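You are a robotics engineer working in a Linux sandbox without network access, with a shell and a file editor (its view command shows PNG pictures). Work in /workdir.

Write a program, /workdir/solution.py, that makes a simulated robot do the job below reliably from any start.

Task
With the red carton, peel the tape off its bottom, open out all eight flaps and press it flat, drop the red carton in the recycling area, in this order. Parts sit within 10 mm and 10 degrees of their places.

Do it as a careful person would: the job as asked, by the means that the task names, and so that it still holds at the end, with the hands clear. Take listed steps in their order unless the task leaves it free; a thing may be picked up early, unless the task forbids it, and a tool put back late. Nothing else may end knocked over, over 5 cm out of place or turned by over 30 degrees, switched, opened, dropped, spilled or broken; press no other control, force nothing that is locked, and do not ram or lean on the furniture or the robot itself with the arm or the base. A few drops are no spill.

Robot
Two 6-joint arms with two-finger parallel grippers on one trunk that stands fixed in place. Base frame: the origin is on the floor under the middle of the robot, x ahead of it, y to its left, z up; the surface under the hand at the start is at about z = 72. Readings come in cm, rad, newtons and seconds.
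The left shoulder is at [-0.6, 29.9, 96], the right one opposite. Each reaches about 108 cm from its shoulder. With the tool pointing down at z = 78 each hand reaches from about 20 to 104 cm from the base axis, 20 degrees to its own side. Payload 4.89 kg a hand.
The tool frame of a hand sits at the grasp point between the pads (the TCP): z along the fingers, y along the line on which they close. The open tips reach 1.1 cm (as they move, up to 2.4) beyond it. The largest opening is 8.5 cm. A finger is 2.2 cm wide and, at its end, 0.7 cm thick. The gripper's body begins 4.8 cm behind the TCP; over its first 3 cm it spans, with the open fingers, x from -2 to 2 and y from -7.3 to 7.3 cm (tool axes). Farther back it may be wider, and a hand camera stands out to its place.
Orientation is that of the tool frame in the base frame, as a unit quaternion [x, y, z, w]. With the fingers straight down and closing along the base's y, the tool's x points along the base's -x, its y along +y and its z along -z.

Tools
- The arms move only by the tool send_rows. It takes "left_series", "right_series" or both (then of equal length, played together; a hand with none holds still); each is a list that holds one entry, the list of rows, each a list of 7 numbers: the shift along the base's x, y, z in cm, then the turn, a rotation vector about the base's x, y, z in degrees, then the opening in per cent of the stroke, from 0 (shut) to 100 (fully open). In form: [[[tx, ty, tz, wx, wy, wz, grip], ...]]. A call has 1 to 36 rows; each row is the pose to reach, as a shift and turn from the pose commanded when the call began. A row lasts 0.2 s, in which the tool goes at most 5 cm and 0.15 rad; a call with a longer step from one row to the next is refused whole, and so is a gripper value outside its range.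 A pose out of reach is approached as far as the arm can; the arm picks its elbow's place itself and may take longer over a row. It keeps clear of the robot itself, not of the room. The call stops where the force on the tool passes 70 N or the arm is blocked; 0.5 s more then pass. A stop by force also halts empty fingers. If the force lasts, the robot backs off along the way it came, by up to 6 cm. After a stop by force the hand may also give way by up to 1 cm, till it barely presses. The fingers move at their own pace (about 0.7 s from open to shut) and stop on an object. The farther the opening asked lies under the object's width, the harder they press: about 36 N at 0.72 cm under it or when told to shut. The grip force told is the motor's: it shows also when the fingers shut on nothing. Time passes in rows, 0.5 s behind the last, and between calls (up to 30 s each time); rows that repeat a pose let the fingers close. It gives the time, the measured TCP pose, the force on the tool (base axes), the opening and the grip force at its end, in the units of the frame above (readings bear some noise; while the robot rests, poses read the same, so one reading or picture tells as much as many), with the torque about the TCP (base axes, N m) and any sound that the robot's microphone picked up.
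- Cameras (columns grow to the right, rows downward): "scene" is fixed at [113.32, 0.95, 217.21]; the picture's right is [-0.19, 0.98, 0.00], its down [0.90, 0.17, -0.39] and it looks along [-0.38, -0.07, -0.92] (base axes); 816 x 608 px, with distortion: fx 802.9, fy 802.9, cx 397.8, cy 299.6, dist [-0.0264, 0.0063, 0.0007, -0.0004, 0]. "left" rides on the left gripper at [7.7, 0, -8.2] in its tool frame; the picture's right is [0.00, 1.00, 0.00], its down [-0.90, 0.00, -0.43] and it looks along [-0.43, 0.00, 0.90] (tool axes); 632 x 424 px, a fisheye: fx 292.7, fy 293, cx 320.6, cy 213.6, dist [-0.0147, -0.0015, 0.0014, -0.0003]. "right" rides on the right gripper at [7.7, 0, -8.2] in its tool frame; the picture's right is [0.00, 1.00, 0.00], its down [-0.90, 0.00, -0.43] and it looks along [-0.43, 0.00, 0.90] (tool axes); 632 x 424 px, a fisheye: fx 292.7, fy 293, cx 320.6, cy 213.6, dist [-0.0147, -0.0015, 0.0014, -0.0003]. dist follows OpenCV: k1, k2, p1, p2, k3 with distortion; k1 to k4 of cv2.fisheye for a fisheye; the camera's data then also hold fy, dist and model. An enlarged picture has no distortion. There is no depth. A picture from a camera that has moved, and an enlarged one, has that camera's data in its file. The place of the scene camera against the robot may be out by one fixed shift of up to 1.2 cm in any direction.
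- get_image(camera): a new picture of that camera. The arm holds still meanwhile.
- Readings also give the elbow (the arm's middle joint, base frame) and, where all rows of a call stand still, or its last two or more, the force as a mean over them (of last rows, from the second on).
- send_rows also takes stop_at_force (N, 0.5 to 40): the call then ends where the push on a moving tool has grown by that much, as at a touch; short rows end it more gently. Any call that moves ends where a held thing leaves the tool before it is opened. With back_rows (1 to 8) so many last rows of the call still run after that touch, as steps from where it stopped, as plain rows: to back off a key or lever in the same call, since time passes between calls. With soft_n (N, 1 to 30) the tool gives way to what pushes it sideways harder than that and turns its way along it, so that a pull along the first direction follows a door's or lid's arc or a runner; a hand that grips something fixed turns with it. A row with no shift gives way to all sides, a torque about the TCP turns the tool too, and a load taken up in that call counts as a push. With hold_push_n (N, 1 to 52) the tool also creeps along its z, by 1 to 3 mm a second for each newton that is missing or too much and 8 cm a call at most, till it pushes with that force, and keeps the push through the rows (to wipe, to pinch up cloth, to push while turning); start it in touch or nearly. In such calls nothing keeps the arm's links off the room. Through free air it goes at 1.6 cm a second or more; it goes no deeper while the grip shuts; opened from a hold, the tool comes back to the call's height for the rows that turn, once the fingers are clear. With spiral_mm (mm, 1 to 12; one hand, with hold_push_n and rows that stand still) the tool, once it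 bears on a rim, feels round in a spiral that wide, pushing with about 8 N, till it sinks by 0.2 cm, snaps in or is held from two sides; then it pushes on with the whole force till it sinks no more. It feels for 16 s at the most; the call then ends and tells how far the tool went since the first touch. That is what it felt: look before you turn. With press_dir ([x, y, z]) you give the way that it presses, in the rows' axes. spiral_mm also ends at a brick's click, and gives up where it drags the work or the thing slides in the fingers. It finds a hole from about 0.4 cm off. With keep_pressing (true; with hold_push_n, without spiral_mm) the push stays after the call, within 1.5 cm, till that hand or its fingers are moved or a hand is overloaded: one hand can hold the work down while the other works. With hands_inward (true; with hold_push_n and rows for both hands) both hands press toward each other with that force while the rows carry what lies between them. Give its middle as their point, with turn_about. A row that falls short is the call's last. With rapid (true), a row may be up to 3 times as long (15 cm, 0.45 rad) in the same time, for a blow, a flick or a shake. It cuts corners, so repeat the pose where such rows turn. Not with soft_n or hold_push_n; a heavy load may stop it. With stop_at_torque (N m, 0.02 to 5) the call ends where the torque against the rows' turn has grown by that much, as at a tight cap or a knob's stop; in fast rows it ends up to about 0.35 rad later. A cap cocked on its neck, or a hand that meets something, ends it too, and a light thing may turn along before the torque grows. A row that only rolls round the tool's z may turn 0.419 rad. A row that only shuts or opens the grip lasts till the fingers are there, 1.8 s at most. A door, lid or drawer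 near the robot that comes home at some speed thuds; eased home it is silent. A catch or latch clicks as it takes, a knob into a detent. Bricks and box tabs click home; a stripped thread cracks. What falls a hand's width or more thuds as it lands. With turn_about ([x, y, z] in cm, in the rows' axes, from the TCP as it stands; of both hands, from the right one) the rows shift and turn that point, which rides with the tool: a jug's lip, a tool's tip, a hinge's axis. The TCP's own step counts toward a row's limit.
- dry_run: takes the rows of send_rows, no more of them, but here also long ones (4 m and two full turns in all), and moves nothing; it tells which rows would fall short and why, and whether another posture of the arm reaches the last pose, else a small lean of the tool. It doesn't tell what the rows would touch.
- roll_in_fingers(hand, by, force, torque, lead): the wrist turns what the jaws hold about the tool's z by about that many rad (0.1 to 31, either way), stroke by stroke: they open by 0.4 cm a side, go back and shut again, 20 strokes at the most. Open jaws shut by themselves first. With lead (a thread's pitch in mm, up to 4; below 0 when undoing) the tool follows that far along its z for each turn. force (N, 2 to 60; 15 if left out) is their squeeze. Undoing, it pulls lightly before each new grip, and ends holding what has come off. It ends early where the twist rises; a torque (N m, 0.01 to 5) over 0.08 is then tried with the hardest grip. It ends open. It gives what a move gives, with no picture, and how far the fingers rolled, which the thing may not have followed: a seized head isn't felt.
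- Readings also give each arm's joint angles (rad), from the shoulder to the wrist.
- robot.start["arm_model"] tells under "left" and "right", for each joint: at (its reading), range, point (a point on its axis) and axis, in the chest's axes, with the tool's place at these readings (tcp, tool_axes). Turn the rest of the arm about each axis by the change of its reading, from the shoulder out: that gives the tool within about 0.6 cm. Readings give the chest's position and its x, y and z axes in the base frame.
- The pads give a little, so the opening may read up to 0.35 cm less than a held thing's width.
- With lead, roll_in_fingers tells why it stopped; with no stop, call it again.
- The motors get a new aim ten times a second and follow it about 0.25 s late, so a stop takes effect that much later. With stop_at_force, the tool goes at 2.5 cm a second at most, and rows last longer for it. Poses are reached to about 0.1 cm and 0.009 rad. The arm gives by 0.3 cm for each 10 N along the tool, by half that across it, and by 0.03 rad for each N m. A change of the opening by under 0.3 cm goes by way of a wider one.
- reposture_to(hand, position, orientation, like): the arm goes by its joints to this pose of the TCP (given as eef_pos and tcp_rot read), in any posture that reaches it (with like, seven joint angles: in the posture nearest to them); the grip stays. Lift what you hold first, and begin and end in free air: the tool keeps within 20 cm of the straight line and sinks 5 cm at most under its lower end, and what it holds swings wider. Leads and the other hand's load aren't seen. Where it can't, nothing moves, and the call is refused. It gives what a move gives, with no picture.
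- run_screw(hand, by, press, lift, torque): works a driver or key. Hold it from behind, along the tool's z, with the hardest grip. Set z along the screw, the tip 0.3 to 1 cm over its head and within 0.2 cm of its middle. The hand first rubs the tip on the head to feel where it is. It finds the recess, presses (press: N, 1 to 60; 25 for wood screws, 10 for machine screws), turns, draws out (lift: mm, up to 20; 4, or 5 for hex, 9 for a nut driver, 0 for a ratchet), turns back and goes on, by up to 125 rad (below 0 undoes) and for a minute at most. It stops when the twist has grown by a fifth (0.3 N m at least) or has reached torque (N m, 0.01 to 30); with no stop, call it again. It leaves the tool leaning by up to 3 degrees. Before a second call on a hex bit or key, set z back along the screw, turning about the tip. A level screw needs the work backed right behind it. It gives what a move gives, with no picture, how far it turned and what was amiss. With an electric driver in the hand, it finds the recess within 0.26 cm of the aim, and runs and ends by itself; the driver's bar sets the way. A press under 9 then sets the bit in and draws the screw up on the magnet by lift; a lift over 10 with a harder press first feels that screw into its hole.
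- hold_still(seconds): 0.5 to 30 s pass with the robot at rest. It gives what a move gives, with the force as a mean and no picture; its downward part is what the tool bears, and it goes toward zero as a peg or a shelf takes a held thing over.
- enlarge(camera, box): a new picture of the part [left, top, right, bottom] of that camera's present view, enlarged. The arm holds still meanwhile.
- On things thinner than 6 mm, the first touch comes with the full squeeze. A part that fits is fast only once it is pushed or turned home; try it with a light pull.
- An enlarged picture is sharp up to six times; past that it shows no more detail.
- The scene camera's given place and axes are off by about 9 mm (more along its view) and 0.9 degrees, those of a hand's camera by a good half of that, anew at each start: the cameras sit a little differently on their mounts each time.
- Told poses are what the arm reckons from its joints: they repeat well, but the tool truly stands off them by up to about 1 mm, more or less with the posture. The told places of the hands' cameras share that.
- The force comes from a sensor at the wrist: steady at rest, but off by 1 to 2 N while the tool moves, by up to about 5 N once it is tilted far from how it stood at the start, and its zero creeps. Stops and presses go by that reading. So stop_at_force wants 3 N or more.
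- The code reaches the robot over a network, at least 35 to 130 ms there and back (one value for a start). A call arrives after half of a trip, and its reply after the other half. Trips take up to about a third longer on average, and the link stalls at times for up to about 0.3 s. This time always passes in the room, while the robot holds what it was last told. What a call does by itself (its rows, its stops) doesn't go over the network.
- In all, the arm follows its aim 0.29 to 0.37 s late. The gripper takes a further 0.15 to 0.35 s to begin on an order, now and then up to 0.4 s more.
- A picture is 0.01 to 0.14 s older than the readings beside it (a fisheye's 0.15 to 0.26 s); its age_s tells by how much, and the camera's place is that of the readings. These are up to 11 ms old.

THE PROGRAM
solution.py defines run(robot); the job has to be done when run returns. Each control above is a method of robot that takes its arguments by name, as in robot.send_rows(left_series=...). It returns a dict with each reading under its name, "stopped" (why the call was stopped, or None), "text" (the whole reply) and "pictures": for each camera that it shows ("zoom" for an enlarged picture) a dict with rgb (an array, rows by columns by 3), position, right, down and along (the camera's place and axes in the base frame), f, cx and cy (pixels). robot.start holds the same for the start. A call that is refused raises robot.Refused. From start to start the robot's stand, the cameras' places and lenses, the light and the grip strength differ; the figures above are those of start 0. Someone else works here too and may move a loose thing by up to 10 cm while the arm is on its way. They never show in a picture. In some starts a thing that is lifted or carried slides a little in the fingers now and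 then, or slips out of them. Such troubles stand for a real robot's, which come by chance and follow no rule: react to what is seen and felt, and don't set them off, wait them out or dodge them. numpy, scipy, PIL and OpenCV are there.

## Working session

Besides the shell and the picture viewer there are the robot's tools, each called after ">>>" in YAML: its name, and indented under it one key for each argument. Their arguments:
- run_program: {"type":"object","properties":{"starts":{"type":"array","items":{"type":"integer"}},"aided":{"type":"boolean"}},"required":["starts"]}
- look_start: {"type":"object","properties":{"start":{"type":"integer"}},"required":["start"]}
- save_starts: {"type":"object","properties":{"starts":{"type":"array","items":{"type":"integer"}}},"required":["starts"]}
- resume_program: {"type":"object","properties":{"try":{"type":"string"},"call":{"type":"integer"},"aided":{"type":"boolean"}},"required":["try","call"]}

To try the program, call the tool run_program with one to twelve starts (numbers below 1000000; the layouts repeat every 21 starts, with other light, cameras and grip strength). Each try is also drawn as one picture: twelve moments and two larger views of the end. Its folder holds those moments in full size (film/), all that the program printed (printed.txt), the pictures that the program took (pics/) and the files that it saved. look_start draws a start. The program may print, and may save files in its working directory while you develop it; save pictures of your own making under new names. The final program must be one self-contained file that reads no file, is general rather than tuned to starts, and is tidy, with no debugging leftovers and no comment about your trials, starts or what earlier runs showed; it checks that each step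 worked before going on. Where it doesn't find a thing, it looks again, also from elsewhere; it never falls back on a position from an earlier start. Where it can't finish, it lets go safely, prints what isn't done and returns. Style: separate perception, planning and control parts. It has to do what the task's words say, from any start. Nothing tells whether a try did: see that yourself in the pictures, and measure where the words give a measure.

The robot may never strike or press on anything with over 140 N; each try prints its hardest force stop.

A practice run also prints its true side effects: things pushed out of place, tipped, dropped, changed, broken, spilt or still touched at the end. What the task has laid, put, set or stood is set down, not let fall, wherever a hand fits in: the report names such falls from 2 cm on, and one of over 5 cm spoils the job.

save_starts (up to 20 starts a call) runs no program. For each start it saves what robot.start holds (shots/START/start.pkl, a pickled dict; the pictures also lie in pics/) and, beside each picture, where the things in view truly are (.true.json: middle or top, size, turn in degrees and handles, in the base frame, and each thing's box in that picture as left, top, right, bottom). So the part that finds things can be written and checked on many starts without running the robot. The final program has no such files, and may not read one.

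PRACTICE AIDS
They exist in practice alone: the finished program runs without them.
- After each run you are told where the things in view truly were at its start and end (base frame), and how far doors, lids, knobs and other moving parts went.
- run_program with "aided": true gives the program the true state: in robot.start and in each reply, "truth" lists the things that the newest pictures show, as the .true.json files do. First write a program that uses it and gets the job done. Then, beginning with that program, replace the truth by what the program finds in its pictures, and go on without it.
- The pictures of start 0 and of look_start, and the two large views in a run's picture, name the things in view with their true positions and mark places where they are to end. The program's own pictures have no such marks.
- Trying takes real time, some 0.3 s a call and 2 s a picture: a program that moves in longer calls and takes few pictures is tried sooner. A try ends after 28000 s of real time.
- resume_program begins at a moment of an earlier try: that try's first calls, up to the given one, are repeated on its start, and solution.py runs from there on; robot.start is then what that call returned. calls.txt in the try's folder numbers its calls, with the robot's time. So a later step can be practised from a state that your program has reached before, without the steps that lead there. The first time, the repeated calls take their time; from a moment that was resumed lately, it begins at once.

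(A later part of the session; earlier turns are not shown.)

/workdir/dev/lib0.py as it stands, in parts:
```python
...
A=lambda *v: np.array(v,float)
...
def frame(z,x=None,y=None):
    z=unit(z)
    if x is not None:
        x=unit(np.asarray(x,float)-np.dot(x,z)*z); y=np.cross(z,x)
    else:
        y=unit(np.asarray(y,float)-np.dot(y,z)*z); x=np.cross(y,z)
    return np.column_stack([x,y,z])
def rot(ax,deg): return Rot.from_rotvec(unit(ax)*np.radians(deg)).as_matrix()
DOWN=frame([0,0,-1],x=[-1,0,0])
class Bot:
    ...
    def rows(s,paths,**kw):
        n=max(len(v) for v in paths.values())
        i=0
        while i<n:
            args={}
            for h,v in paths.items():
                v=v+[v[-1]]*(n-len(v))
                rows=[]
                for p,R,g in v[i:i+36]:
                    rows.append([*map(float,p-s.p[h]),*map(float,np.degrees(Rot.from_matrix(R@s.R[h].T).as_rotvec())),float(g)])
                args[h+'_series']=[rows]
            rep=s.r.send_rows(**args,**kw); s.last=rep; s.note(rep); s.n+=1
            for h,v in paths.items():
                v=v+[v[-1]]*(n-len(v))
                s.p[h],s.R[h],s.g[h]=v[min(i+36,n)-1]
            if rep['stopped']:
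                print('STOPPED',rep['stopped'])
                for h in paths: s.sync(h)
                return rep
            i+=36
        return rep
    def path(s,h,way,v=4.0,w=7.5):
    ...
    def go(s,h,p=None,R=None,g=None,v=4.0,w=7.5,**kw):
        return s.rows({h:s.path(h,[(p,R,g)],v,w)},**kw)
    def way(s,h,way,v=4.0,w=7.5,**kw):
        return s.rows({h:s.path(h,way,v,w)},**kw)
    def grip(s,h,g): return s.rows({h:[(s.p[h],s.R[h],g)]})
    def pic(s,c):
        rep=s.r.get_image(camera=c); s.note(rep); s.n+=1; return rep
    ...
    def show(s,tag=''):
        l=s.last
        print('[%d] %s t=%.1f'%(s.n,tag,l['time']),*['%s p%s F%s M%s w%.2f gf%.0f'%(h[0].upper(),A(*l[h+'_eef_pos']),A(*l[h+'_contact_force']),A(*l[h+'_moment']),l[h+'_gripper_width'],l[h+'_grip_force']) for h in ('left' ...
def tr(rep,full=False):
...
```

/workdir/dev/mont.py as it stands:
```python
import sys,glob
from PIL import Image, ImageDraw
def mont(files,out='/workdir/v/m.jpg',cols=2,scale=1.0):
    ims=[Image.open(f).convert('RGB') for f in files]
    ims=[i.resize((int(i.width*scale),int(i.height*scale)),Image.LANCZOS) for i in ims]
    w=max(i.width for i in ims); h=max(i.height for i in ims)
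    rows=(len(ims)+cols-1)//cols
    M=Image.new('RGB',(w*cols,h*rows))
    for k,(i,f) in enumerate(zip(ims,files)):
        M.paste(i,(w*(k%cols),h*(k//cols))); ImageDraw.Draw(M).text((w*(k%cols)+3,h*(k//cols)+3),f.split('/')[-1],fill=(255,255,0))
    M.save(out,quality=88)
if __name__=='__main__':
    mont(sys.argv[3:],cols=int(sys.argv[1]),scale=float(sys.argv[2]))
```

```bash
cd /workdir/runs/005_start1; grep -v "^    {" printed.txt | grep -v "^right\|^chest"| cut -c1-300; grep "tape" printed.txt | sort | uniq; cd pics; ls *.png; python3 /workdir/dev/mont.py 2 1 $(ls *zoom.png) $(ls *left.png | tail -1)
```

```text
[2]  t=3.2 L p[ 70.01  19.99 109.98] F[-0.5 -0.1  0.1] M[-0.01 -0.08  0.  ] w8.51 gf0 R p[ 51.19 -22.75 116.72] F[ 0.4  0.4 -0.3] M[-0.05  0.06  0.  ] w8.51 gf0
[3]  t=5.3 L p[86.91 11.52 97.06] F[-0.2  0.3  0. ] M[-0.05 -0.04  0.02] w8.51 gf0 R p[ 51.2  -22.73 116.7 ] F[ 0.6  0.9 -0.2] M[-0.11  0.11 -0.01] w8.51 gf0
time: 5.3
left_eef_pos: [86.91, 11.52, 97.06]
left_tcp_rot: [0.895, 0.432, -0.102, 0.046]
left_contact_force: [-0.2, 0.3, 0.0]
left_moment: [-0.05, -0.04, 0.02]
left_gripper_width: 8.51
left_grip_force: 0.0
left_joint angles: [0.15, 1.21, 0.0, 0.084, 1.175, 1.381, -2.105]
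left_elbow: [45.2, 35.3, 111.0]
left hand out of reach, approached as far as the arm can: row 7 (row 7: joint 3 at its end (1 is at the shoulder); short by 4.0 cm and 0.122 rad)
left joints allow a turn about the tool's z of: [0.873, -5.061]
[4]  t=6.9 L p[86.91  4.51 84.06] F[-0.4 -0.2 -0.1] M[ 0.02 -0.05  0.03] w8.51 gf0 R p[ 51.19 -22.74 116.7 ] F[ 0.6  0.1 -0.2] M[ 0.    0.09 -0.02] w8.51 gf0
time: 6.9
left_eef_pos: [86.91, 4.51, 84.06]
left_tcp_rot: [0.895, 0.431, -0.102, 0.045]
left_contact_force: [-0.4, -0.2, -0.1]
left_moment: [0.02, -0.05, 0.03]
left_gripper_width: 8.51
left_grip_force: 0.0
left_joint angles: [0.229, 1.269, 0.0, 0.3, 1.466, 1.372, -2.025]
left_elbow: [45.41, 32.12, 108.61]
left joints allow a turn about the tool's z of: [1.047, -5.061]
[7]  t=9.2 L p[82.92  7.52 80.16] F[ 0.  -0.6 -0.2] M[ 0.07 -0.03  0.  ] w8.51 gf0 R p[ 51.2  -22.72 116.7 ] F[ 0.6 -0.1  0. ] M[ 0.04  0.09 -0.01] w8.51 gf0
time: 9.2
left_eef_pos: [82.92, 7.52, 80.16]
left_tcp_rot: [0.646, 0.725, -0.172, 0.166]
left_contact_force: [0.0, -0.6, -0.2]
left_moment: [0.07, -0.03, 0.0]
left_gripper_width: 8.51
left_grip_force: 0.2
left_joint angles: [0.127, 0.962, 0.0, 1.131, 2.18, 1.096, -1.306]
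left_elbow: [40.5, 36.9, 120.32]
left joints allow a turn about the tool's z of: [1.745, -4.363]
[10]  t=11.2 L p[ 82.93   7.54 102.04] F[ 0.  -0.6 -0.8] M[ 0.02 -0.02  0.01] w8.51 gf0 R p[ 51.21 -22.73 116.7 ] F[0.5 0.9 0. ] M[-0.1   0.07 -0.02] w8.51 gf0
    {'name': 'red carton tape length', 'centre': [80.7, -9.8, 74.3], 'moves': 'turns', 'axis': [0.05, -1.0, 0.0], 'pivot': [80.7, -9.8, 76.5], 'now': 24.0, 'shut_open': [0.0, 165.0]}
    {'name': 'red carton tape', 'centre': [81.1, -9.7, 77.6], 'size': [4.8, 1.2, 2.2], 'yaw': -90.0, 'tilt': 0, 'foot_top_z': [76.6, 78.7]}
000_left.png
000_right.png
000_scene.png
001_zoom.png
006_left.png
007_zoom.png
009_left.png
010_zoom.png
```

View /workdir/v/m.jpg

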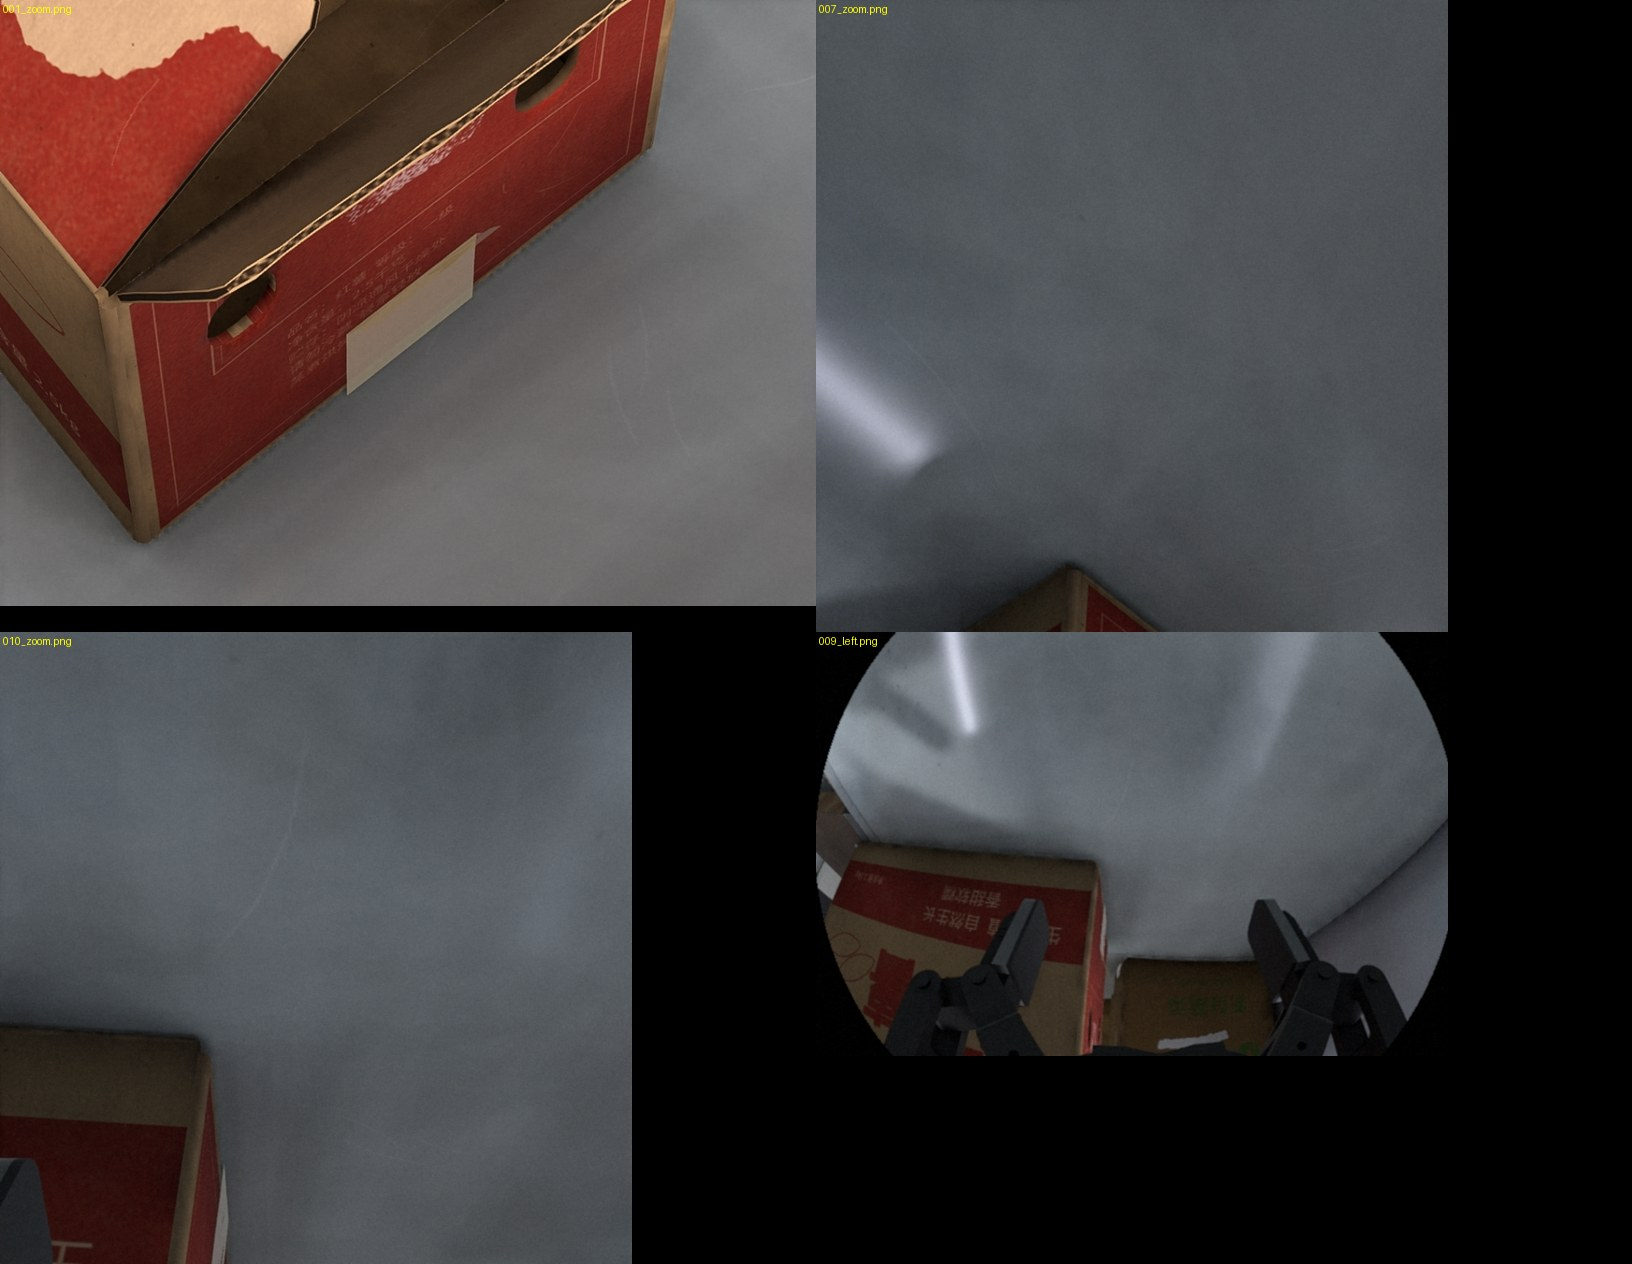

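```bash
cd /workdir/dev && python3 - <<'E'
s=open('lib0.py').read()
s=s.replace("""            if rep['stopped']:
                print('STOPPED',rep['stopped'])
""","""            extra=[l for l in rep['text'].split('\\n') if not l.startswith(('time:','left_','right_','chest','left joints allow','right joints allow'))]
            if extra: print('   NOTE',extra)
            if rep['stopped'] or 'short by' in rep['text'] or 'out of reach' in rep['text']:
                print('STOPPED',rep['stopped'])
""")
open('lib0.py','w').write(s)
E
cat > e3.py <<'E'
def run(robot):
    b=Bot(robot)
    c=b.truth['red carton']; Rc=rot([0,0,1],2.8); O=A(*c['centre'][:2],72)
    W=lambda u,v,w: O+Rc@A(u,v,w)
    R=Rc@frame([0,0,-1],x=[0,-1,0])
    def tcp(a):
        a=np.radians(a)
        if a>0: v,w=-9.65+9.5*np.sin(a),17.4+9.5*np.cos(a)-2.5
        else: v,w=-9.65+7*np.sin(a),17.4+7*np.cos(a)
        return W(13,v+1.1+0.15,w+2.4)
    b.go('right',W(13,0,40),R,0); b.go('right',tcp(65)+A(0,0,8)); b.go('right',tcp(65))
    for tgt in (35,20,0,-30,-60,-90,-120):
        a0=65
        b.way('right',[(tcp(a),None,None) for a in np.linspace(a0,tgt,int((a0-tgt)/8)+2)]); b.show('at %d'%tgt); tr(b.pic('scene'))
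        b.way('right',[(tcp(a),None,None) for a in np.linspace(tgt,a0,int((a0-tgt)/8)+2)]); tr(b.pic('scene'))
    robot.hold_still(seconds=20); tr(b.pic('scene'))
    b.go('right',W(13,0,40))
E
cat lib0.py e3.py > ../solution.py
```

```text
(no output)
```

>>> run_program:
  starts: [1]
  aided: true

```text
start 1: the program ran to its end; ended at 78 s after 34 calls; force stops 0; side effects: none; picture: runs/006_start1/film.png
truly, at the start (base frame, cm): red carton middle [54.0, -11.0, 80.8], turned -87.0 degrees; recycling area top [83.5, 22.0, 72.0], turned -90.0 degrees; red carton top front flap middle [50.2, -11.2, 91.9], turned to -53.3 degrees (shut 90.0, open 0.0); red carton top right flap middle [67.5, -16.3, 92.4], turned to 51.2 degrees (shut 90.0, open 0.0); red carton top left flap middle [66.9, -2.9, 93.7], turned to 27.4 degrees (shut 90.0, open 0.0); red carton side panel middle [67.7, -20.0, 80.8], turned to -0.0 degrees (shut 0.0, open 88.0); green-marked carton top front flap middle [83.2, -33.9, 95.6], turned to -1.0 degrees (shut 90.0, open 0.0); red carton top back flap middle [82.8, -9.7, 93.3], turned to -28.7 degrees (shut 90.0, open 0.0); red carton far side panel middle [66.8, -0.7, 80.8], turned to 0.0 degrees (shut 0.0, open 88.0)
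truly, at the end (base frame, cm): red carton middle [54.0, -11.0, 80.8], turned -87.0 degrees; recycling area top [83.5, 22.0, 72.0], turned -90.0 degrees; red carton top left flap middle [66.9, -3.0, 93.7], turned to 27.8 degrees (shut 90.0, open 0.0); red carton top back flap middle [82.8, -9.7, 93.2], turned to -29.6 degrees (shut 90.0, open 0.0); red carton top front flap middle [50.1, -11.2, 91.9], turned to -54.0 degrees (shut 90.0, open 0.0); red carton top right flap middle [67.8, -23.5, 86.1], turned to -134.5 degrees (shut 90.0, open 0.0); red carton far side panel middle [66.8, -0.8, 80.8], turned to 0.0 degrees (shut 0.0, open 88.0); red carton side panel middle [67.7, -20.0, 80.8], turned to -0.0 degrees (shut 0.0, open 88.0); green-marked carton top front flap middle [83.2, -33.9, 95.6], turned to -1.0 degrees (shut 90.0, open 0.0); red carton end panel middle [80.5, -9.8, 80.7], turned to 0.0 degrees (shut 0.0, open 88.0); red carton tape middle [81.1, -9.7, 77.6], turned -90.0 degrees; green-marked carton top left flap middle [96.3, -27.1, 96.0], turned to 3.0 degrees (shut 90.0, open 0.0); red carton tape length middle [67.2, -10.4, 72.0], turned to 0.3 degrees (shut 0.0, open 165.0); red carton bottom left flap middle [67.0, -5.5, 72.2], turned to 90.2 degrees (shut 90.0, open 0.0); red carton bottom right flap middle [67.5, -15.3, 72.2], turned to 90.2 degrees (shut 90.0, open 0.0); red carton tape length middle [80.7, -9.8, 74.3], turned to 24.1 degrees (shut 0.0, open 165.0)
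truly, parts that move: red carton top front flap turns from 90 (shut) to 0 (open) degrees: -53.3 at the start, -54 to -53.3 on the way, -54 at the end; red carton top right flap turns from 90 (shut) to 0 (open) degrees: 51.2 at the start, -135.4 to 51.2 on the way, -134.5 at the end; red carton top left flap turns from 90 (shut) to 0 (open) degrees: 27.4 at the start, 27.4 to 27.8 on the way, 27.8 at the end; red carton side panel turns from 0 (shut) to 88 (open) degrees: -0 at the start, -0 to -0 on the way, -0 at the end; green-marked carton top front flap turns from 90 (shut) to 0 (open) degrees: -1 at the start, -1 to -1 on the way, -1 at the end; red carton top back flap turns from 90 (shut) to 0 (open) degrees: -28.7 at the start, -29.6 to -28.7 on the way, -29.6 at the end; red carton far side panel turns from 0 (shut) to 88 (open) degrees: 0 at the start, 0 to 0 on the way, 0 at the end; red carton end panel turns from 0 (shut) to 88 (open) degrees: 0 at the start, 0 to 0 on the way, 0 at the end
panel=-0 tape_length=0 tape_length=24 top_back=-29 top_front=-54 top_left=28 top_right=-17
[20] at -60 t=30.1 L p[ 51.3   22.55 112.66] F[0.  0.  0.6] M[-0.01 -0.02  0.01] w8.51 gf0 R p[ 67.71 -24.85  95.33] F[0.4 0.4 0.1] M[-0.03  0.08  0.01] w0.00 gf30
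     bottom_back=90 bottom_front=90 bottom_right=90 end_panel=0 far_side_panel=-0 red carton c[54.0, -11.0, 80.8] yaw-87.0 tilt0 red carton tape c[81.1, -9.8, 77.6] yaw-90.0 tilt0 side_panel=-0 tape_length=0 top_back=-29 top_front=-54 top_left=28 top_right=-60
     bottom_back=90 bottom_front=90 bottom_left=90 bottom_right=90 end_panel=0 far_side_panel=0 red carton c[54.0, -11.0, 80.8] yaw-87.0 tilt0 red carton tape c[81.1, -9.7, 77.6] yaw-90.0 tilt0 side_panel=-0 tape_length=0 tape_length=24 top_back=-29 top_front=-54 top_left=28 top_right=-60
[24] at -90 t=39.2 L p[ 51.3   22.55 112.65] F[ 0.3 -0.4  0.3] M[0.05 0.04 0.01] w8.51 gf0 R p[ 67.75 -25.72  91.82] F[ 0.4  0.7 -0.1] M[-0.1   0.08  0.01] w0.00 gf32
     bottom_back=90 bottom_front=90 bottom_right=90 end_panel=0 red carton c[54.0, -11.0, 80.8] yaw-87.0 tilt0 red carton tape c[81.1, -9.8, 77.6] yaw-90.0 tilt0 side_panel=-0 tape_length=0 top_back=-29 top_front=-54 top_left=28 top_right=-92
     bottom_back=90 bottom_front=90 bottom_left=90 bottom_right=90 end_panel=0 far_side_panel=0 red carton c[54.0, -11.0, 80.8] yaw-87.0 tilt0 red carton tape c[81.1, -9.7, 77.6] yaw-90.0 tilt0 side_panel=-0 tape_length=0 tape_length=24 top_back=-30 top_front=-54 top_left=28 top_right=-92
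[28] at -120 t=50.0 L p[ 51.3   22.55 112.66] F[-0.6 -0.4  0.5] M[ 0.05 -0.08  0.03] w8.51 gf0 R p[ 67.66 -24.79  88.35] F[ 0.4 -0.1  0.5] M[0.03 0.05 0.  ] w0.00 gf30
     bottom_back=90 bottom_front=90 bottom_right=90 end_panel=-0 red carton c[54.0, -11.0, 80.8] yaw-87.0 tilt0 red carton tape c[81.1, -9.7, 77.6] yaw-90.0 tilt0 side_panel=0 tape_length=0 top_back=-30 top_front=-54 top_left=28 top_right=-135
     bottom_back=90 bottom_front=90 bottom_left=90 bottom_right=90 end_panel=0 far_side_panel=0 red carton c[54.0, -11.0, 80.8] yaw-87.0 tilt0 red carton tape c[81.1, -9.7, 77.6] yaw-90.0 tilt0 side_panel=-0 tape_length=0 tape_length=24 top_back=-30 top_front=-54 top_left=28 top_right=-134
     bottom_back=90 bottom_front=90 bottom_left=90 bottom_right=90 end_panel=0 far_side_panel=0 red carton c[54.0, -11.0, 80.8] yaw-87.0 tilt0 red carton tape c[81.1, -9.7, 77.6] yaw-90.0 tilt0 side_panel=-0 tape_length=0 tape_length=24 top_back=-30 top_front=-54 top_left=28 top_right=-134
```

```bash
cd /workdir/runs/006_start1; sed -e 's/.*top_right/top_right/' -e 's/L p.* R p/R p/' printed.txt
```

```text
[4] at 35 t=7.4 R p[ 67.13 -13.31  97.11] F[ 0.5  0.5 -0.6] M[-0.04  0.06 -0.01] w0.00 gf30
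top_right=36
top_right=36
[8] at 20 t=11.4 R p[ 67.19 -15.5   98.21] F[ 0.5  0.5 -0.1] M[-0.04  0.06 -0.02] w0.00 gf30
top_right=21
top_right=36
[12] at 0 t=16.3 R p[ 67.37 -18.75  98.83] F[1.  0.6 0. ] M[-0.03  0.16 -0.01] w0.00 gf30
top_right=1
top_right=36
[16] at -30 t=22.5 R p[ 67.57 -22.26  97.89] F[ 0.6  0.9 -0.1] M[-0.1   0.07 -0.02] w0.00 gf30
top_right=-29
top_right=-17
[20] at -60 t=30.1 R p[ 67.71 -24.85  95.33] F[0.4 0.4 0.1] M[-0.03  0.08  0.01] w0.00 gf30
top_right=-60
top_right=-60
[24] at -90 t=39.2 R p[ 67.75 -25.72  91.82] F[ 0.4  0.7 -0.1] M[-0.1   0.08  0.01] w0.00 gf32
top_right=-92
top_right=-92
[28] at -120 t=50.0 R p[ 67.66 -24.79  88.35] F[ 0.4 -0.1  0.5] M[0.03 0.05 0.  ] w0.00 gf30
top_right=-135
top_right=-134
top_right=-134
```

```bash
cd /workdir/dev && cat > e4.py <<'E'
def run(robot):
    b=Bot(robot)
    c=b.truth['red carton']; Rc=rot([0,0,1],2.8); O=A(*c['centre'][:2],72)
    W=lambda u,v,w: O+Rc@A(u,v,w)
    R=Rc@frame([0,0,-1],x=[0,-1,0])
    def tcp(a):
        a=np.radians(a)
        if a>0: v,w=-9.65+9.5*np.sin(a),17.4+9.5*np.cos(a)-2.5
        else: v,w=-9.65+7*np.sin(a),17.4+7*np.cos(a)
        return W(13,v+1.1+0.15,w+2.4)
    b.go('right',W(13,0,40),R,0); b.go('right',tcp(65)+A(0,0,8)); b.go('right',tcp(65))
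    b.way('right',[(tcp(a),None,None) for a in np.linspace(65,-110,22)]); b.show(); tr(b.pic('scene'))
    b.go('right',W(13,-13,28)); b.go('right',None,Rc@DOWN,100)
    b.go('right',W(13,-12.5,13.5),v=2); b.show(); tr(b.pic('scene'))
    for g in (70,50,30,20,10,0):
        b.go('right',W(13,-9.65-max(0.15,g*0.085/2-0.5),13.5),None,g); b.grip('right',g); b.show('g%d'%g); tr(b.pic('scene'))
    r=robot.hold_still(seconds=2); print(r['right_contact_force'],r['right_moment'])
    b.pic('right')
    b.go('right',b.p['right']+A(0,0,12),v=2); b.show(); tr(b.pic('scene'))
    r=robot.hold_still(seconds=2); print(r['right_contact_force'],r['right_moment'])
    b.go('right',b.p['right']+A(0,0,-12),v=2); b.show(); tr(b.pic('scene'))
    b.grip('right',60); b.go('right',b.p['right']+A(0,0,15),v=2); b.show(); tr(b.pic('scene'))
E
cat lib0.py e4.py > ../solution.py
cat > last.sh <<'E'
#!/bin/bash
ls -d /workdir/runs/* | tail -1
E
chmod +x last.sh
```

```text
(no output)
```

>>> run_program:
  starts: [1]
  aided: true

```text
start 1: the program ran to its end; ended at 45 s after 37 calls; force stops 0; side effects: none; picture: runs/007_start1/film.png
truly, at the start (base frame, cm): red carton middle [54.0, -11.0, 80.8], turned -87.0 degrees; recycling area top [83.5, 22.0, 72.0], turned -90.0 degrees; red carton top front flap middle [50.2, -11.2, 91.9], turned to -53.3 degrees (shut 90.0, open 0.0); red carton top right flap middle [67.5, -16.3, 92.4], turned to 51.2 degrees (shut 90.0, open 0.0); red carton top left flap middle [66.9, -2.9, 93.7], turned to 27.4 degrees (shut 90.0, open 0.0); red carton side panel middle [67.7, -20.0, 80.8], turned to -0.0 degrees (shut 0.0, open 88.0); green-marked carton top front flap middle [83.2, -33.9, 95.6], turned to -1.0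 degrees (shut 90.0, open 0.0); red carton top back flap middle [82.8, -9.7, 93.3], turned to -28.7 degrees (shut 90.0, open 0.0); red carton far side panel middle [66.8, -0.7, 80.8], turned to 0.0 degrees (shut 0.0, open 88.0)
truly, at the end (base frame, cm): red carton middle [53.9, -10.7, 80.8], turned -87.0 degrees; recycling area top [83.5, 22.0, 72.0], turned -90.0 degrees; red carton top right flap middle [67.8, -21.4, 85.0], turned to -159.1 degrees (shut 90.0, open 0.0); red carton top left flap middle [66.8, -2.6, 93.6], turned to 28.3 degrees (shut 90.0, open 0.0); red carton side panel middle [67.7, -19.7, 80.8], turned to -0.0 degrees (shut 0.0, open 88.0); red carton top back flap middle [82.8, -9.2, 93.2], turned to -30.2 degrees (shut 90.0, open 0.0); green-marked carton top front flap middle [83.2, -33.9, 95.6], turned to -1.0 degrees (shut 90.0, open 0.0); red carton top front flap middle [50.0, -10.9, 91.8], turned to -55.0 degrees (shut 90.0, open 0.0); red carton end panel middle [80.4, -9.3, 80.7], turned to 0.0 degrees (shut 0.0, open 88.0); green-marked carton middle [83.3, -34.0, 82.2], turned -94.0 degrees; red carton far side panel middle [66.7, -0.4, 80.8], turned to 0.0 degrees (shut 0.0, open 88.0); red carton tape middle [81.1, -9.3, 77.6], turned -90.0 degrees; red carton bottom right flap middle [67.4, -14.9, 72.2], turned to 90.2 degrees (shut 90.0, open 0.0); green-marked carton top left flap middle [96.3, -27.1, 96.0], turned to 3.0 degrees (shut 90.0, open 0.0); red carton tape length middle [67.2, -10.0, 72.0], turned to 0.3 degrees (shut 0.0, open 165.0); red carton bottom front flap middle [58.7, -10.4, 72.5], turned to 89.8 degrees (shut 90.0, open 0.0)
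truly, parts that move: red carton top front flap turns from 90 (shut) to 0 (open) degrees: -53.3 at the start, -55 to -53.3 on the way, -55 at the end; red carton top right flap turns from 90 (shut) to 0 (open) degrees: 51.2 at the start, -170 to 51.2 on the way, -159.1 at the end; red carton top left flap turns from 90 (shut) to 0 (open) degrees: 27.4 at the start, 27.4 to 28.3 on the way, 28.3 at the end; red carton side panel turns from 0 (shut) to 88 (open) degrees: -0 at the start, -0 to -0 on the way, -0 at the end; green-marked carton top front flap turns from 90 (shut) to 0 (open) degrees: -1 at the start, -1 to -1 on the way, -1 at the end; red carton top back flap turns from 90 (shut) to 0 (open) degrees: -28.7 at the start, -30.2 to -28.7 on the way, -30.2 at the end; red carton far side panel turns from 0 (shut) to 88 (open) degrees: 0 at the start, 0 to 0 on the way, 0 at the end; red carton end panel turns from 0 (shut) to 88 (open) degrees: 0 at the start, 0 to 0 on the way, 0 at the end
anel=0 red carton c[53.9, -10.8, 80.8] yaw-87.0 tilt0 red carton tape c[81.1, -9.4, 77.6] yaw-90.0 tilt0 side_panel=-0 tape_length=0 tape_length=24 top_back=-30 top_front=-54 top_left=28 top_right=-168
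[23] g10 t=30.5 L p[ 51.3   22.55 112.66] F[ 0.2 -0.3  0.1] M[0.04 0.02 0.02] w8.51 gf0 R p[ 67.5  -20.15  85.5 ] F[0.6 0.5 0. ] M[-0.01  0.11  0.  ] w1.40 gf26
     bottom_back=90 bottom_front=90 bottom_left=90 bottom_right=90 end_panel=0 far_side_panel=-0 red carton c[53.9, -10.7, 80.8] yaw-87.0 tilt0 red carton tape c[81.1, -9.3, 77.6] yaw-90.0 tilt0 side_panel=-0 tape_length=0 tape_length=24 top_back=-30 top_front=-54 top_left=28 top_right=-170
[26] g0 t=32.4 L p[ 51.3   22.55 112.65] F[-0.2 -0.3  0. ] M[ 0.03 -0.03  0.01] w8.51 gf0 R p[ 67.5  -20.15  85.5 ] F[0.7 0.6 0. ] M[-0.04  0.12  0.03] w1.40 gf25
     bottom_back=90 bottom_front=90 bottom_left=90 bottom_right=90 end_panel=0 far_side_panel=-0 red carton c[53.9, -10.7, 80.8] yaw-87.0 tilt0 red carton tape c[81.1, -9.3, 77.6] yaw-90.0 tilt0 side_panel=-0 tape_length=0 tape_length=24 top_back=-30 top_front=-55 top_left=28 top_right=-170
[0.6, 0.4, -0.1] [-0.03, 0.09, 0.02]
[29]  t=37.0 L p[ 51.3   22.55 112.65] F[0.2 0.1 0.3] M[-0.01  0.03  0.01] w8.51 gf0 R p[ 67.49 -20.16  97.5 ] F[ 0.7  0.2 -2.6] M[-0.21  0.09  0.  ] w1.40 gf25
     bottom_back=90 bottom_front=90 bottom_left=90 bottom_right=90 end_panel=-0 far_side_panel=-0 red carton c[53.9, -10.7, 92.8] yaw-87.0 tilt1 red carton tape c[81.1, -9.3, 89.6] yaw-90.0 tilt1 side_panel=0 tape_length=-0 tape_length=24 top_back=-30 top_front=-55 top_left=28 top_right=-170
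[0.4, 0.7, -2.6] [-0.28, 0.05, -0.02]
[31]  t=41.5 L p[ 51.3   22.55 112.66] F[ 0.1 -0.4  0.1] M[0.06 0.01 0.01] w8.51 gf0 R p[ 67.47 -20.15  85.49] F[ 0.6  0.4 -1.1] M[-0.17  0.12 -0.04] w1.40 gf26
     bottom_back=90 bottom_front=90 bottom_left=90 bottom_right=90 end_panel=-0 far_side_panel=0 red carton c[53.9, -10.6, 80.8] yaw-87.0 tilt0 red carton tape c[81.1, -9.3, 77.7] yaw-90.0 tilt0 side_panel=0 tape_length=0 tape_length=24 top_back=-30 top_front=-55 top_left=28 top_right=-170
[34]  t=45.4 L p[ 51.3   22.54 112.66] F[ 0.  -0.4  0. ] M[ 0.04 -0.01  0.01] w8.51 gf0 R p[ 67.45 -20.19 100.48] F[ 0.6 -0.1 -0.6] M[ 0.03  0.09 -0.01] w5.12 gf0
     bottom_front=90 bottom_right=90 end_panel=0 far_side_panel=0 red carton c[53.9, -10.7, 80.8] yaw-87.0 tilt0 red carton tape c[81.1, -9.3, 77.6] yaw-90.0 tilt0 side_panel=-0 tape_length=0 top_back=-30 top_front=-55 top_left=28 top_right=-159
```

```bash
cd $(/workdir/dev/last.sh); sed -e 's/bottom_[a-z]*=90 //g' -e 's/L p.* R p/R p/' -e 's/red carton tape.*tilt0 side/side/' printed.txt; ls pics/*.png
```

```text
[4]  t=10.8 R p[ 67.71 -25.32  89.41] F[ 1.2 -0.1  0.5] M[0.01 0.19 0.01] w0.00 gf30
     end_panel=0 red carton c[54.0, -11.0, 80.8] yaw-87.0 tilt0 side_panel=-0 tape_length=0 top_back=-29 top_front=-54 top_left=28 top_right=-122
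[8]  t=17.6 R p[ 67.58 -22.85  85.51] F[0.7 0.1 0.2] M[-0.02  0.11 -0.01] w8.51 gf0
     end_panel=0 red carton c[54.0, -11.0, 80.8] yaw-87.0 tilt0 side_panel=-0 tape_length=0 tape_length=24 top_back=-29 top_left=28 top_right=-126
[11] g70 t=20.1 R p[ 67.54 -22.45  85.53] F[ 0.9 -0.3  0.4] M[ 0.05  0.11 -0.02] w5.91 gf0
     end_panel=-0 red carton c[54.0, -11.2, 80.8] yaw-87.0 tilt0 side_panel=0 tape_length=0 tape_length=24 top_back=-29 top_front=-54 top_left=28 top_right=-138
[14] g50 t=22.6 R p[ 67.52 -21.61  85.64] F[0.8 0.9 3.4] M[ 0.01  0.1  -0.01] w4.28 gf1
     end_panel=-0 red carton c[54.0, -10.9, 80.8] yaw-87.0 tilt0 side_panel=0 tape_length=0 tape_length=24 top_back=-29 top_front=-54 top_left=28 top_right=-148
[17] g30 t=25.5 R p[ 67.5  -20.77  85.45] F[ 0.9  0.4 -0.3] M[-0.06  0.15  0.01] w2.52 gf0
     end_panel=0 far_side_panel=0 red carton c[53.9, -10.9, 80.8] yaw-87.0 tilt0 side_panel=-0 tape_length=0 tape_length=24 top_back=-29 top_left=28 top_right=-161
[20] g20 t=28.0 R p[ 67.43 -20.39  85.48] F[ 1.1  0.  -0.4] M[ 0.01  0.15 -0.01] w1.76 gf0
     end_panel=0 far_side_panel=0 red carton c[53.9, -10.8, 80.8] yaw-87.0 tilt0 side_panel=-0 tape_length=0 tape_length=24 top_back=-30 top_front=-54 top_left=28 top_right=-168
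[23] g10 t=30.5 R p[ 67.5  -20.15  85.5 ] F[0.6 0.5 0. ] M[-0.01  0.11  0.  ] w1.40 gf26
     end_panel=0 far_side_panel=-0 red carton c[53.9, -10.7, 80.8] yaw-87.0 tilt0 side_panel=-0 tape_length=0 tape_length=24 top_back=-30 top_front=-54 top_left=28 top_right=-170
[26] g0 t=32.4 R p[ 67.5  -20.15  85.5 ] F[0.7 0.6 0. ] M[-0.04  0.12  0.03] w1.40 gf25
     end_panel=0 far_side_panel=-0 red carton c[53.9, -10.7, 80.8] yaw-87.0 tilt0 side_panel=-0 tape_length=0 tape_length=24 top_back=-30 top_front=-55 top_left=28 top_right=-170
[0.6, 0.4, -0.1] [-0.03, 0.09, 0.02]
[29]  t=37.0 R p[ 67.49 -20.16  97.5 ] F[ 0.7  0.2 -2.6] M[-0.21  0.09  0.  ] w1.40 gf25
     end_panel=-0 far_side_panel=-0 red carton c[53.9, -10.7, 92.8] yaw-87.0 tilt1 red carton tape c[81.1, -9.3, 89.6] yaw-90.0 tilt1 side_panel=0 tape_length=-0 tape_length=24 top_back=-30 top_front=-55 top_left=28 top_right=-170
[0.4, 0.7, -2.6] [-0.28, 0.05, -0.02]
[31]  t=41.5 R p[ 67.47 -20.15  85.49] F[ 0.6  0.4 -1.1] M[-0.17  0.12 -0.04] w1.40 gf26
     end_panel=-0 far_side_panel=0 red carton c[53.9, -10.6, 80.8] yaw-87.0 tilt0 side_panel=0 tape_length=0 tape_length=24 top_back=-30 top_front=-55 top_left=28 top_right=-170
[34]  t=45.4 R p[ 67.45 -20.19 100.48] F[ 0.6 -0.1 -0.6] M[ 0.03  0.09 -0.01] w5.12 gf0
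     end_panel=0 far_side_panel=0 red carton c[53.9, -10.7, 80.8] yaw-87.0 tilt0 side_panel=-0 tape_length=0 top_back=-30 top_front=-55 top_left=28 top_right=-159
pics/000_left.png
pics/000_right.png
pics/000_scene.png
pics/007_scene.png
pics/012_scene.png
pics/015_scene.png
pics/018_scene.png
pics/021_scene.png
pics/024_scene.png
pics/027_scene.png
pics/030_scene.png
pics/032_right.png
pics/034_scene.png
pics/037_scene.png
pics/040_scene.png
```

```bash
cd /workdir/dev && cat > kin.py <<'E'
class Arm:
    IDX=[0,1,3,4,5,6]
    def __init__(s,m):
        i=s.IDX
        s.q0=np.array(m['at'])[i]; s.lim=np.array(m['range'])[i]
        s.pt=np.array(m['point'])[i]+[0,0,96]; s.ax=np.array(m['axis'])[i]; s.ax/=np.linalg.norm(s.ax,axis=1)[:,None]
        s.tcp=np.array(m['tcp'])+[0,0,96]; s.R0=Rot.from_matrix(np.array(m['tool_axes']).T).as_matrix()
    def fk(s,q):
        R=np.eye(3); t=np.zeros(3); P=[];X=[]
        Rs=Rot.from_rotvec(s.ax*(q-s.q0)[:,None]).as_matrix()
        for k in range(6):
            P.append(R@s.pt[k]+t); X.append(R@s.ax[k])
            t=t+R@(s.pt[k]-Rs[k]@s.pt[k]); R=R@Rs[k]
        return R@s.tcp+t,R@s.R0,np.array(P),np.array(X)
    def ik(s,p,R,q,n=30):
        q=q.copy()
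        for _ in range(n):
            p1,R1,P,X=s.fk(q)
            e=np.r_[(p-p1)/30,Rot.from_matrix(R@R1.T).as_rotvec()]
            if np.linalg.norm(e)<1e-4: break
            J=np.r_[np.cross(X,p1-P).T/30,X.T]
            d=J.T@np.linalg.solve(J@J.T+1e-4*np.eye(6),e)
            q=np.clip(q+d*min(1,0.3/np.abs(d).max()),s.lim[:,0],s.lim[:,1])
        return q,np.linalg.norm(e)
    def follow(s,p,R,q):
        p0,R0,_,_=s.fk(q); rv=Rot.from_matrix(R@R0.T).as_rotvec()
        n=int(max(1,np.linalg.norm(p-p0)/5,np.linalg.norm(rv)/0.15))
        worst=0
        for k in range(1,n+1):
            q,e=s.ik(p0+(p-p0)*k/n,Rot.from_rotvec(rv*k/n).as_matrix()@R0,q); worst=max(worst,e)
        return q,worst
E
cat > cam.py <<'E'
import cv2, json
def load_pic(path):
    d=json.load(open(path.replace('.png','.json')))
    for k in ('position','right','down','along','dist'):
        if k in d: d[k]=np.array(d[k],float)
    d['rgb']=cv2.imread(path)[...,::-1].copy(); return d
def project(c,P):
    P=np.asarray(P,float)-c['position']; x=P@c['right']; y=P@c['down']; z=P@c['along']
    m=c.get('model'); k=c.get('dist')
    if m=='fisheye':
        r=np.hypot(x,y)+1e-9; t=np.arctan2(r,z); s=t*(1+k[0]*t**2+k[1]*t**4+k[2]*t**6+k[3]*t**8)/r; a,b=x*s,y*s
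    else:
        a,b=x/z,y/z
        if m=='radial':
            r=a*a+b*b; s=1+k[0]*r+k[1]*r*r+k[4]*r**3
            a,b=a*s+2*k[2]*a*b+k[3]*(r+2*a*a),b*s+k[2]*(r+2*b*b)+2*k[3]*a*b
    return np.stack([c['f']*a+c['cx'],c.get('fy',c['f'])*b+c['cy']],-1)
def rays(c,uv):
    uv=np.asarray(uv,float).reshape(-1,1,2); K=np.array([[c['f'],0,c['cx']],[0,c.get('fy',c['f']),c['cy']],[0,0,1]])
    m=c.get('model')
    if m=='fisheye': n=cv2.fisheye.undistortPoints(uv,K,np.array(c['dist']))
    else: n=cv2.undistortPoints(uv,K,np.array(c['dist']) if m else None)
    n=n.reshape(-1,2); d=n[:,:1]*c['right']+n[:,1:]*c['down']+c['along']
    return d/np.linalg.norm(d,axis=1)[:,None]
def onz(c,uv,z):
    d=rays(c,uv); return c['position']+d*((z-c['position'][2])/d[:,2])[:,None]
def tri(obs):
    M=np.zeros((3,3)); v=np.zeros(3)
    for c,uv in obs:
        d=rays(c,uv)[0]; Q=np.eye(3)-np.outer(d,d); M+=Q; v+=Q@c['position']
    return np.linalg.solve(M,v)
def ortho(c,z,x0=25,x1=120,y0=-80,y1=50,s=6):
    X,Y=np.meshgrid(np.arange(x1,x0,-1/s),np.arange(y1,y0,-1/s),indexing='ij')
    uv=project(c,np.stack([X,Y,np.full_like(X,z)],-1)).astype(np.float32)
    return cv2.remap(c['rgb'],uv[...,0],uv[...,1],cv2.INTER_LINEAR)
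E
cat lib0.py kin.py cam.py > L.py; python3 - <<'E'
from L import *
r=load_pic('../shots/0/pics/000_right.png'); l=load_pic('../shots/0/pics/000_left.png'); s=load_pic('../shots/0/pics/000_scene.png'); r2=load_pic('../runs/004_start0/pics/005_right.png')
print('screw',tri([(r,(398,52)),(l,(139,121))]),tri([(r,(398,52)),(r2,(154,92))]),tri([(r,(499,68)),(l,(228,110)),(r2,(448,82))]),tri([(l,(234,177)),(r2,(404,173))]))
print('table corners',onz(l,[(470,189),(262,190)],72),onz(s,[(642,386),(420,345),(0,272)],72), onz(r,[(200,147),(330,144)],72))
print('pole',tri([(l,(400,137)),(s,(748,312))]))
im=ortho(s,72); im2=ortho(load_pic('../shots/3/pics/000_scene.png'),72)
for I in (im,im2):
    for x in range(30,120,10): cv2.line(I,(0,(120-x)*6),(I.shape[1],(120-x)*6),(255,255,0),1); cv2.putText(I,str(x),(0,(120-x)*6),0,.4,(255,255,0))
    for y in range(-70,50,10): cv2.line(I,((50-y)*6,0),((50-y)*6,I.shape[0]),(255,255,0),1); cv2.putText(I,str(y),((50-y)*6,12),0,.4,(255,255,0))
cv2.imwrite('../v/m.jpg',np.hstack([im,im2])[...,::-1])
E
```

```text
screw [ 43.61 -34.17  71.64] [ 43.67 -33.99  71.66] [ 43.58 -13.58  71.56] [ 57.34 -13.39  71.45]
table corners [[59.37 36.29 72.  ]
 [59.99 -7.6  72.  ]] [[ 61.75  37.99  72.  ]
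 [ 61.48  -4.55  72.  ]
 [ 61.92 -89.96  72.  ]] [[ 59.77 -69.22  72.  ]
 [ 60.01 -45.6   72.  ]]
pole [50.05 32.82 87.6 ]
```

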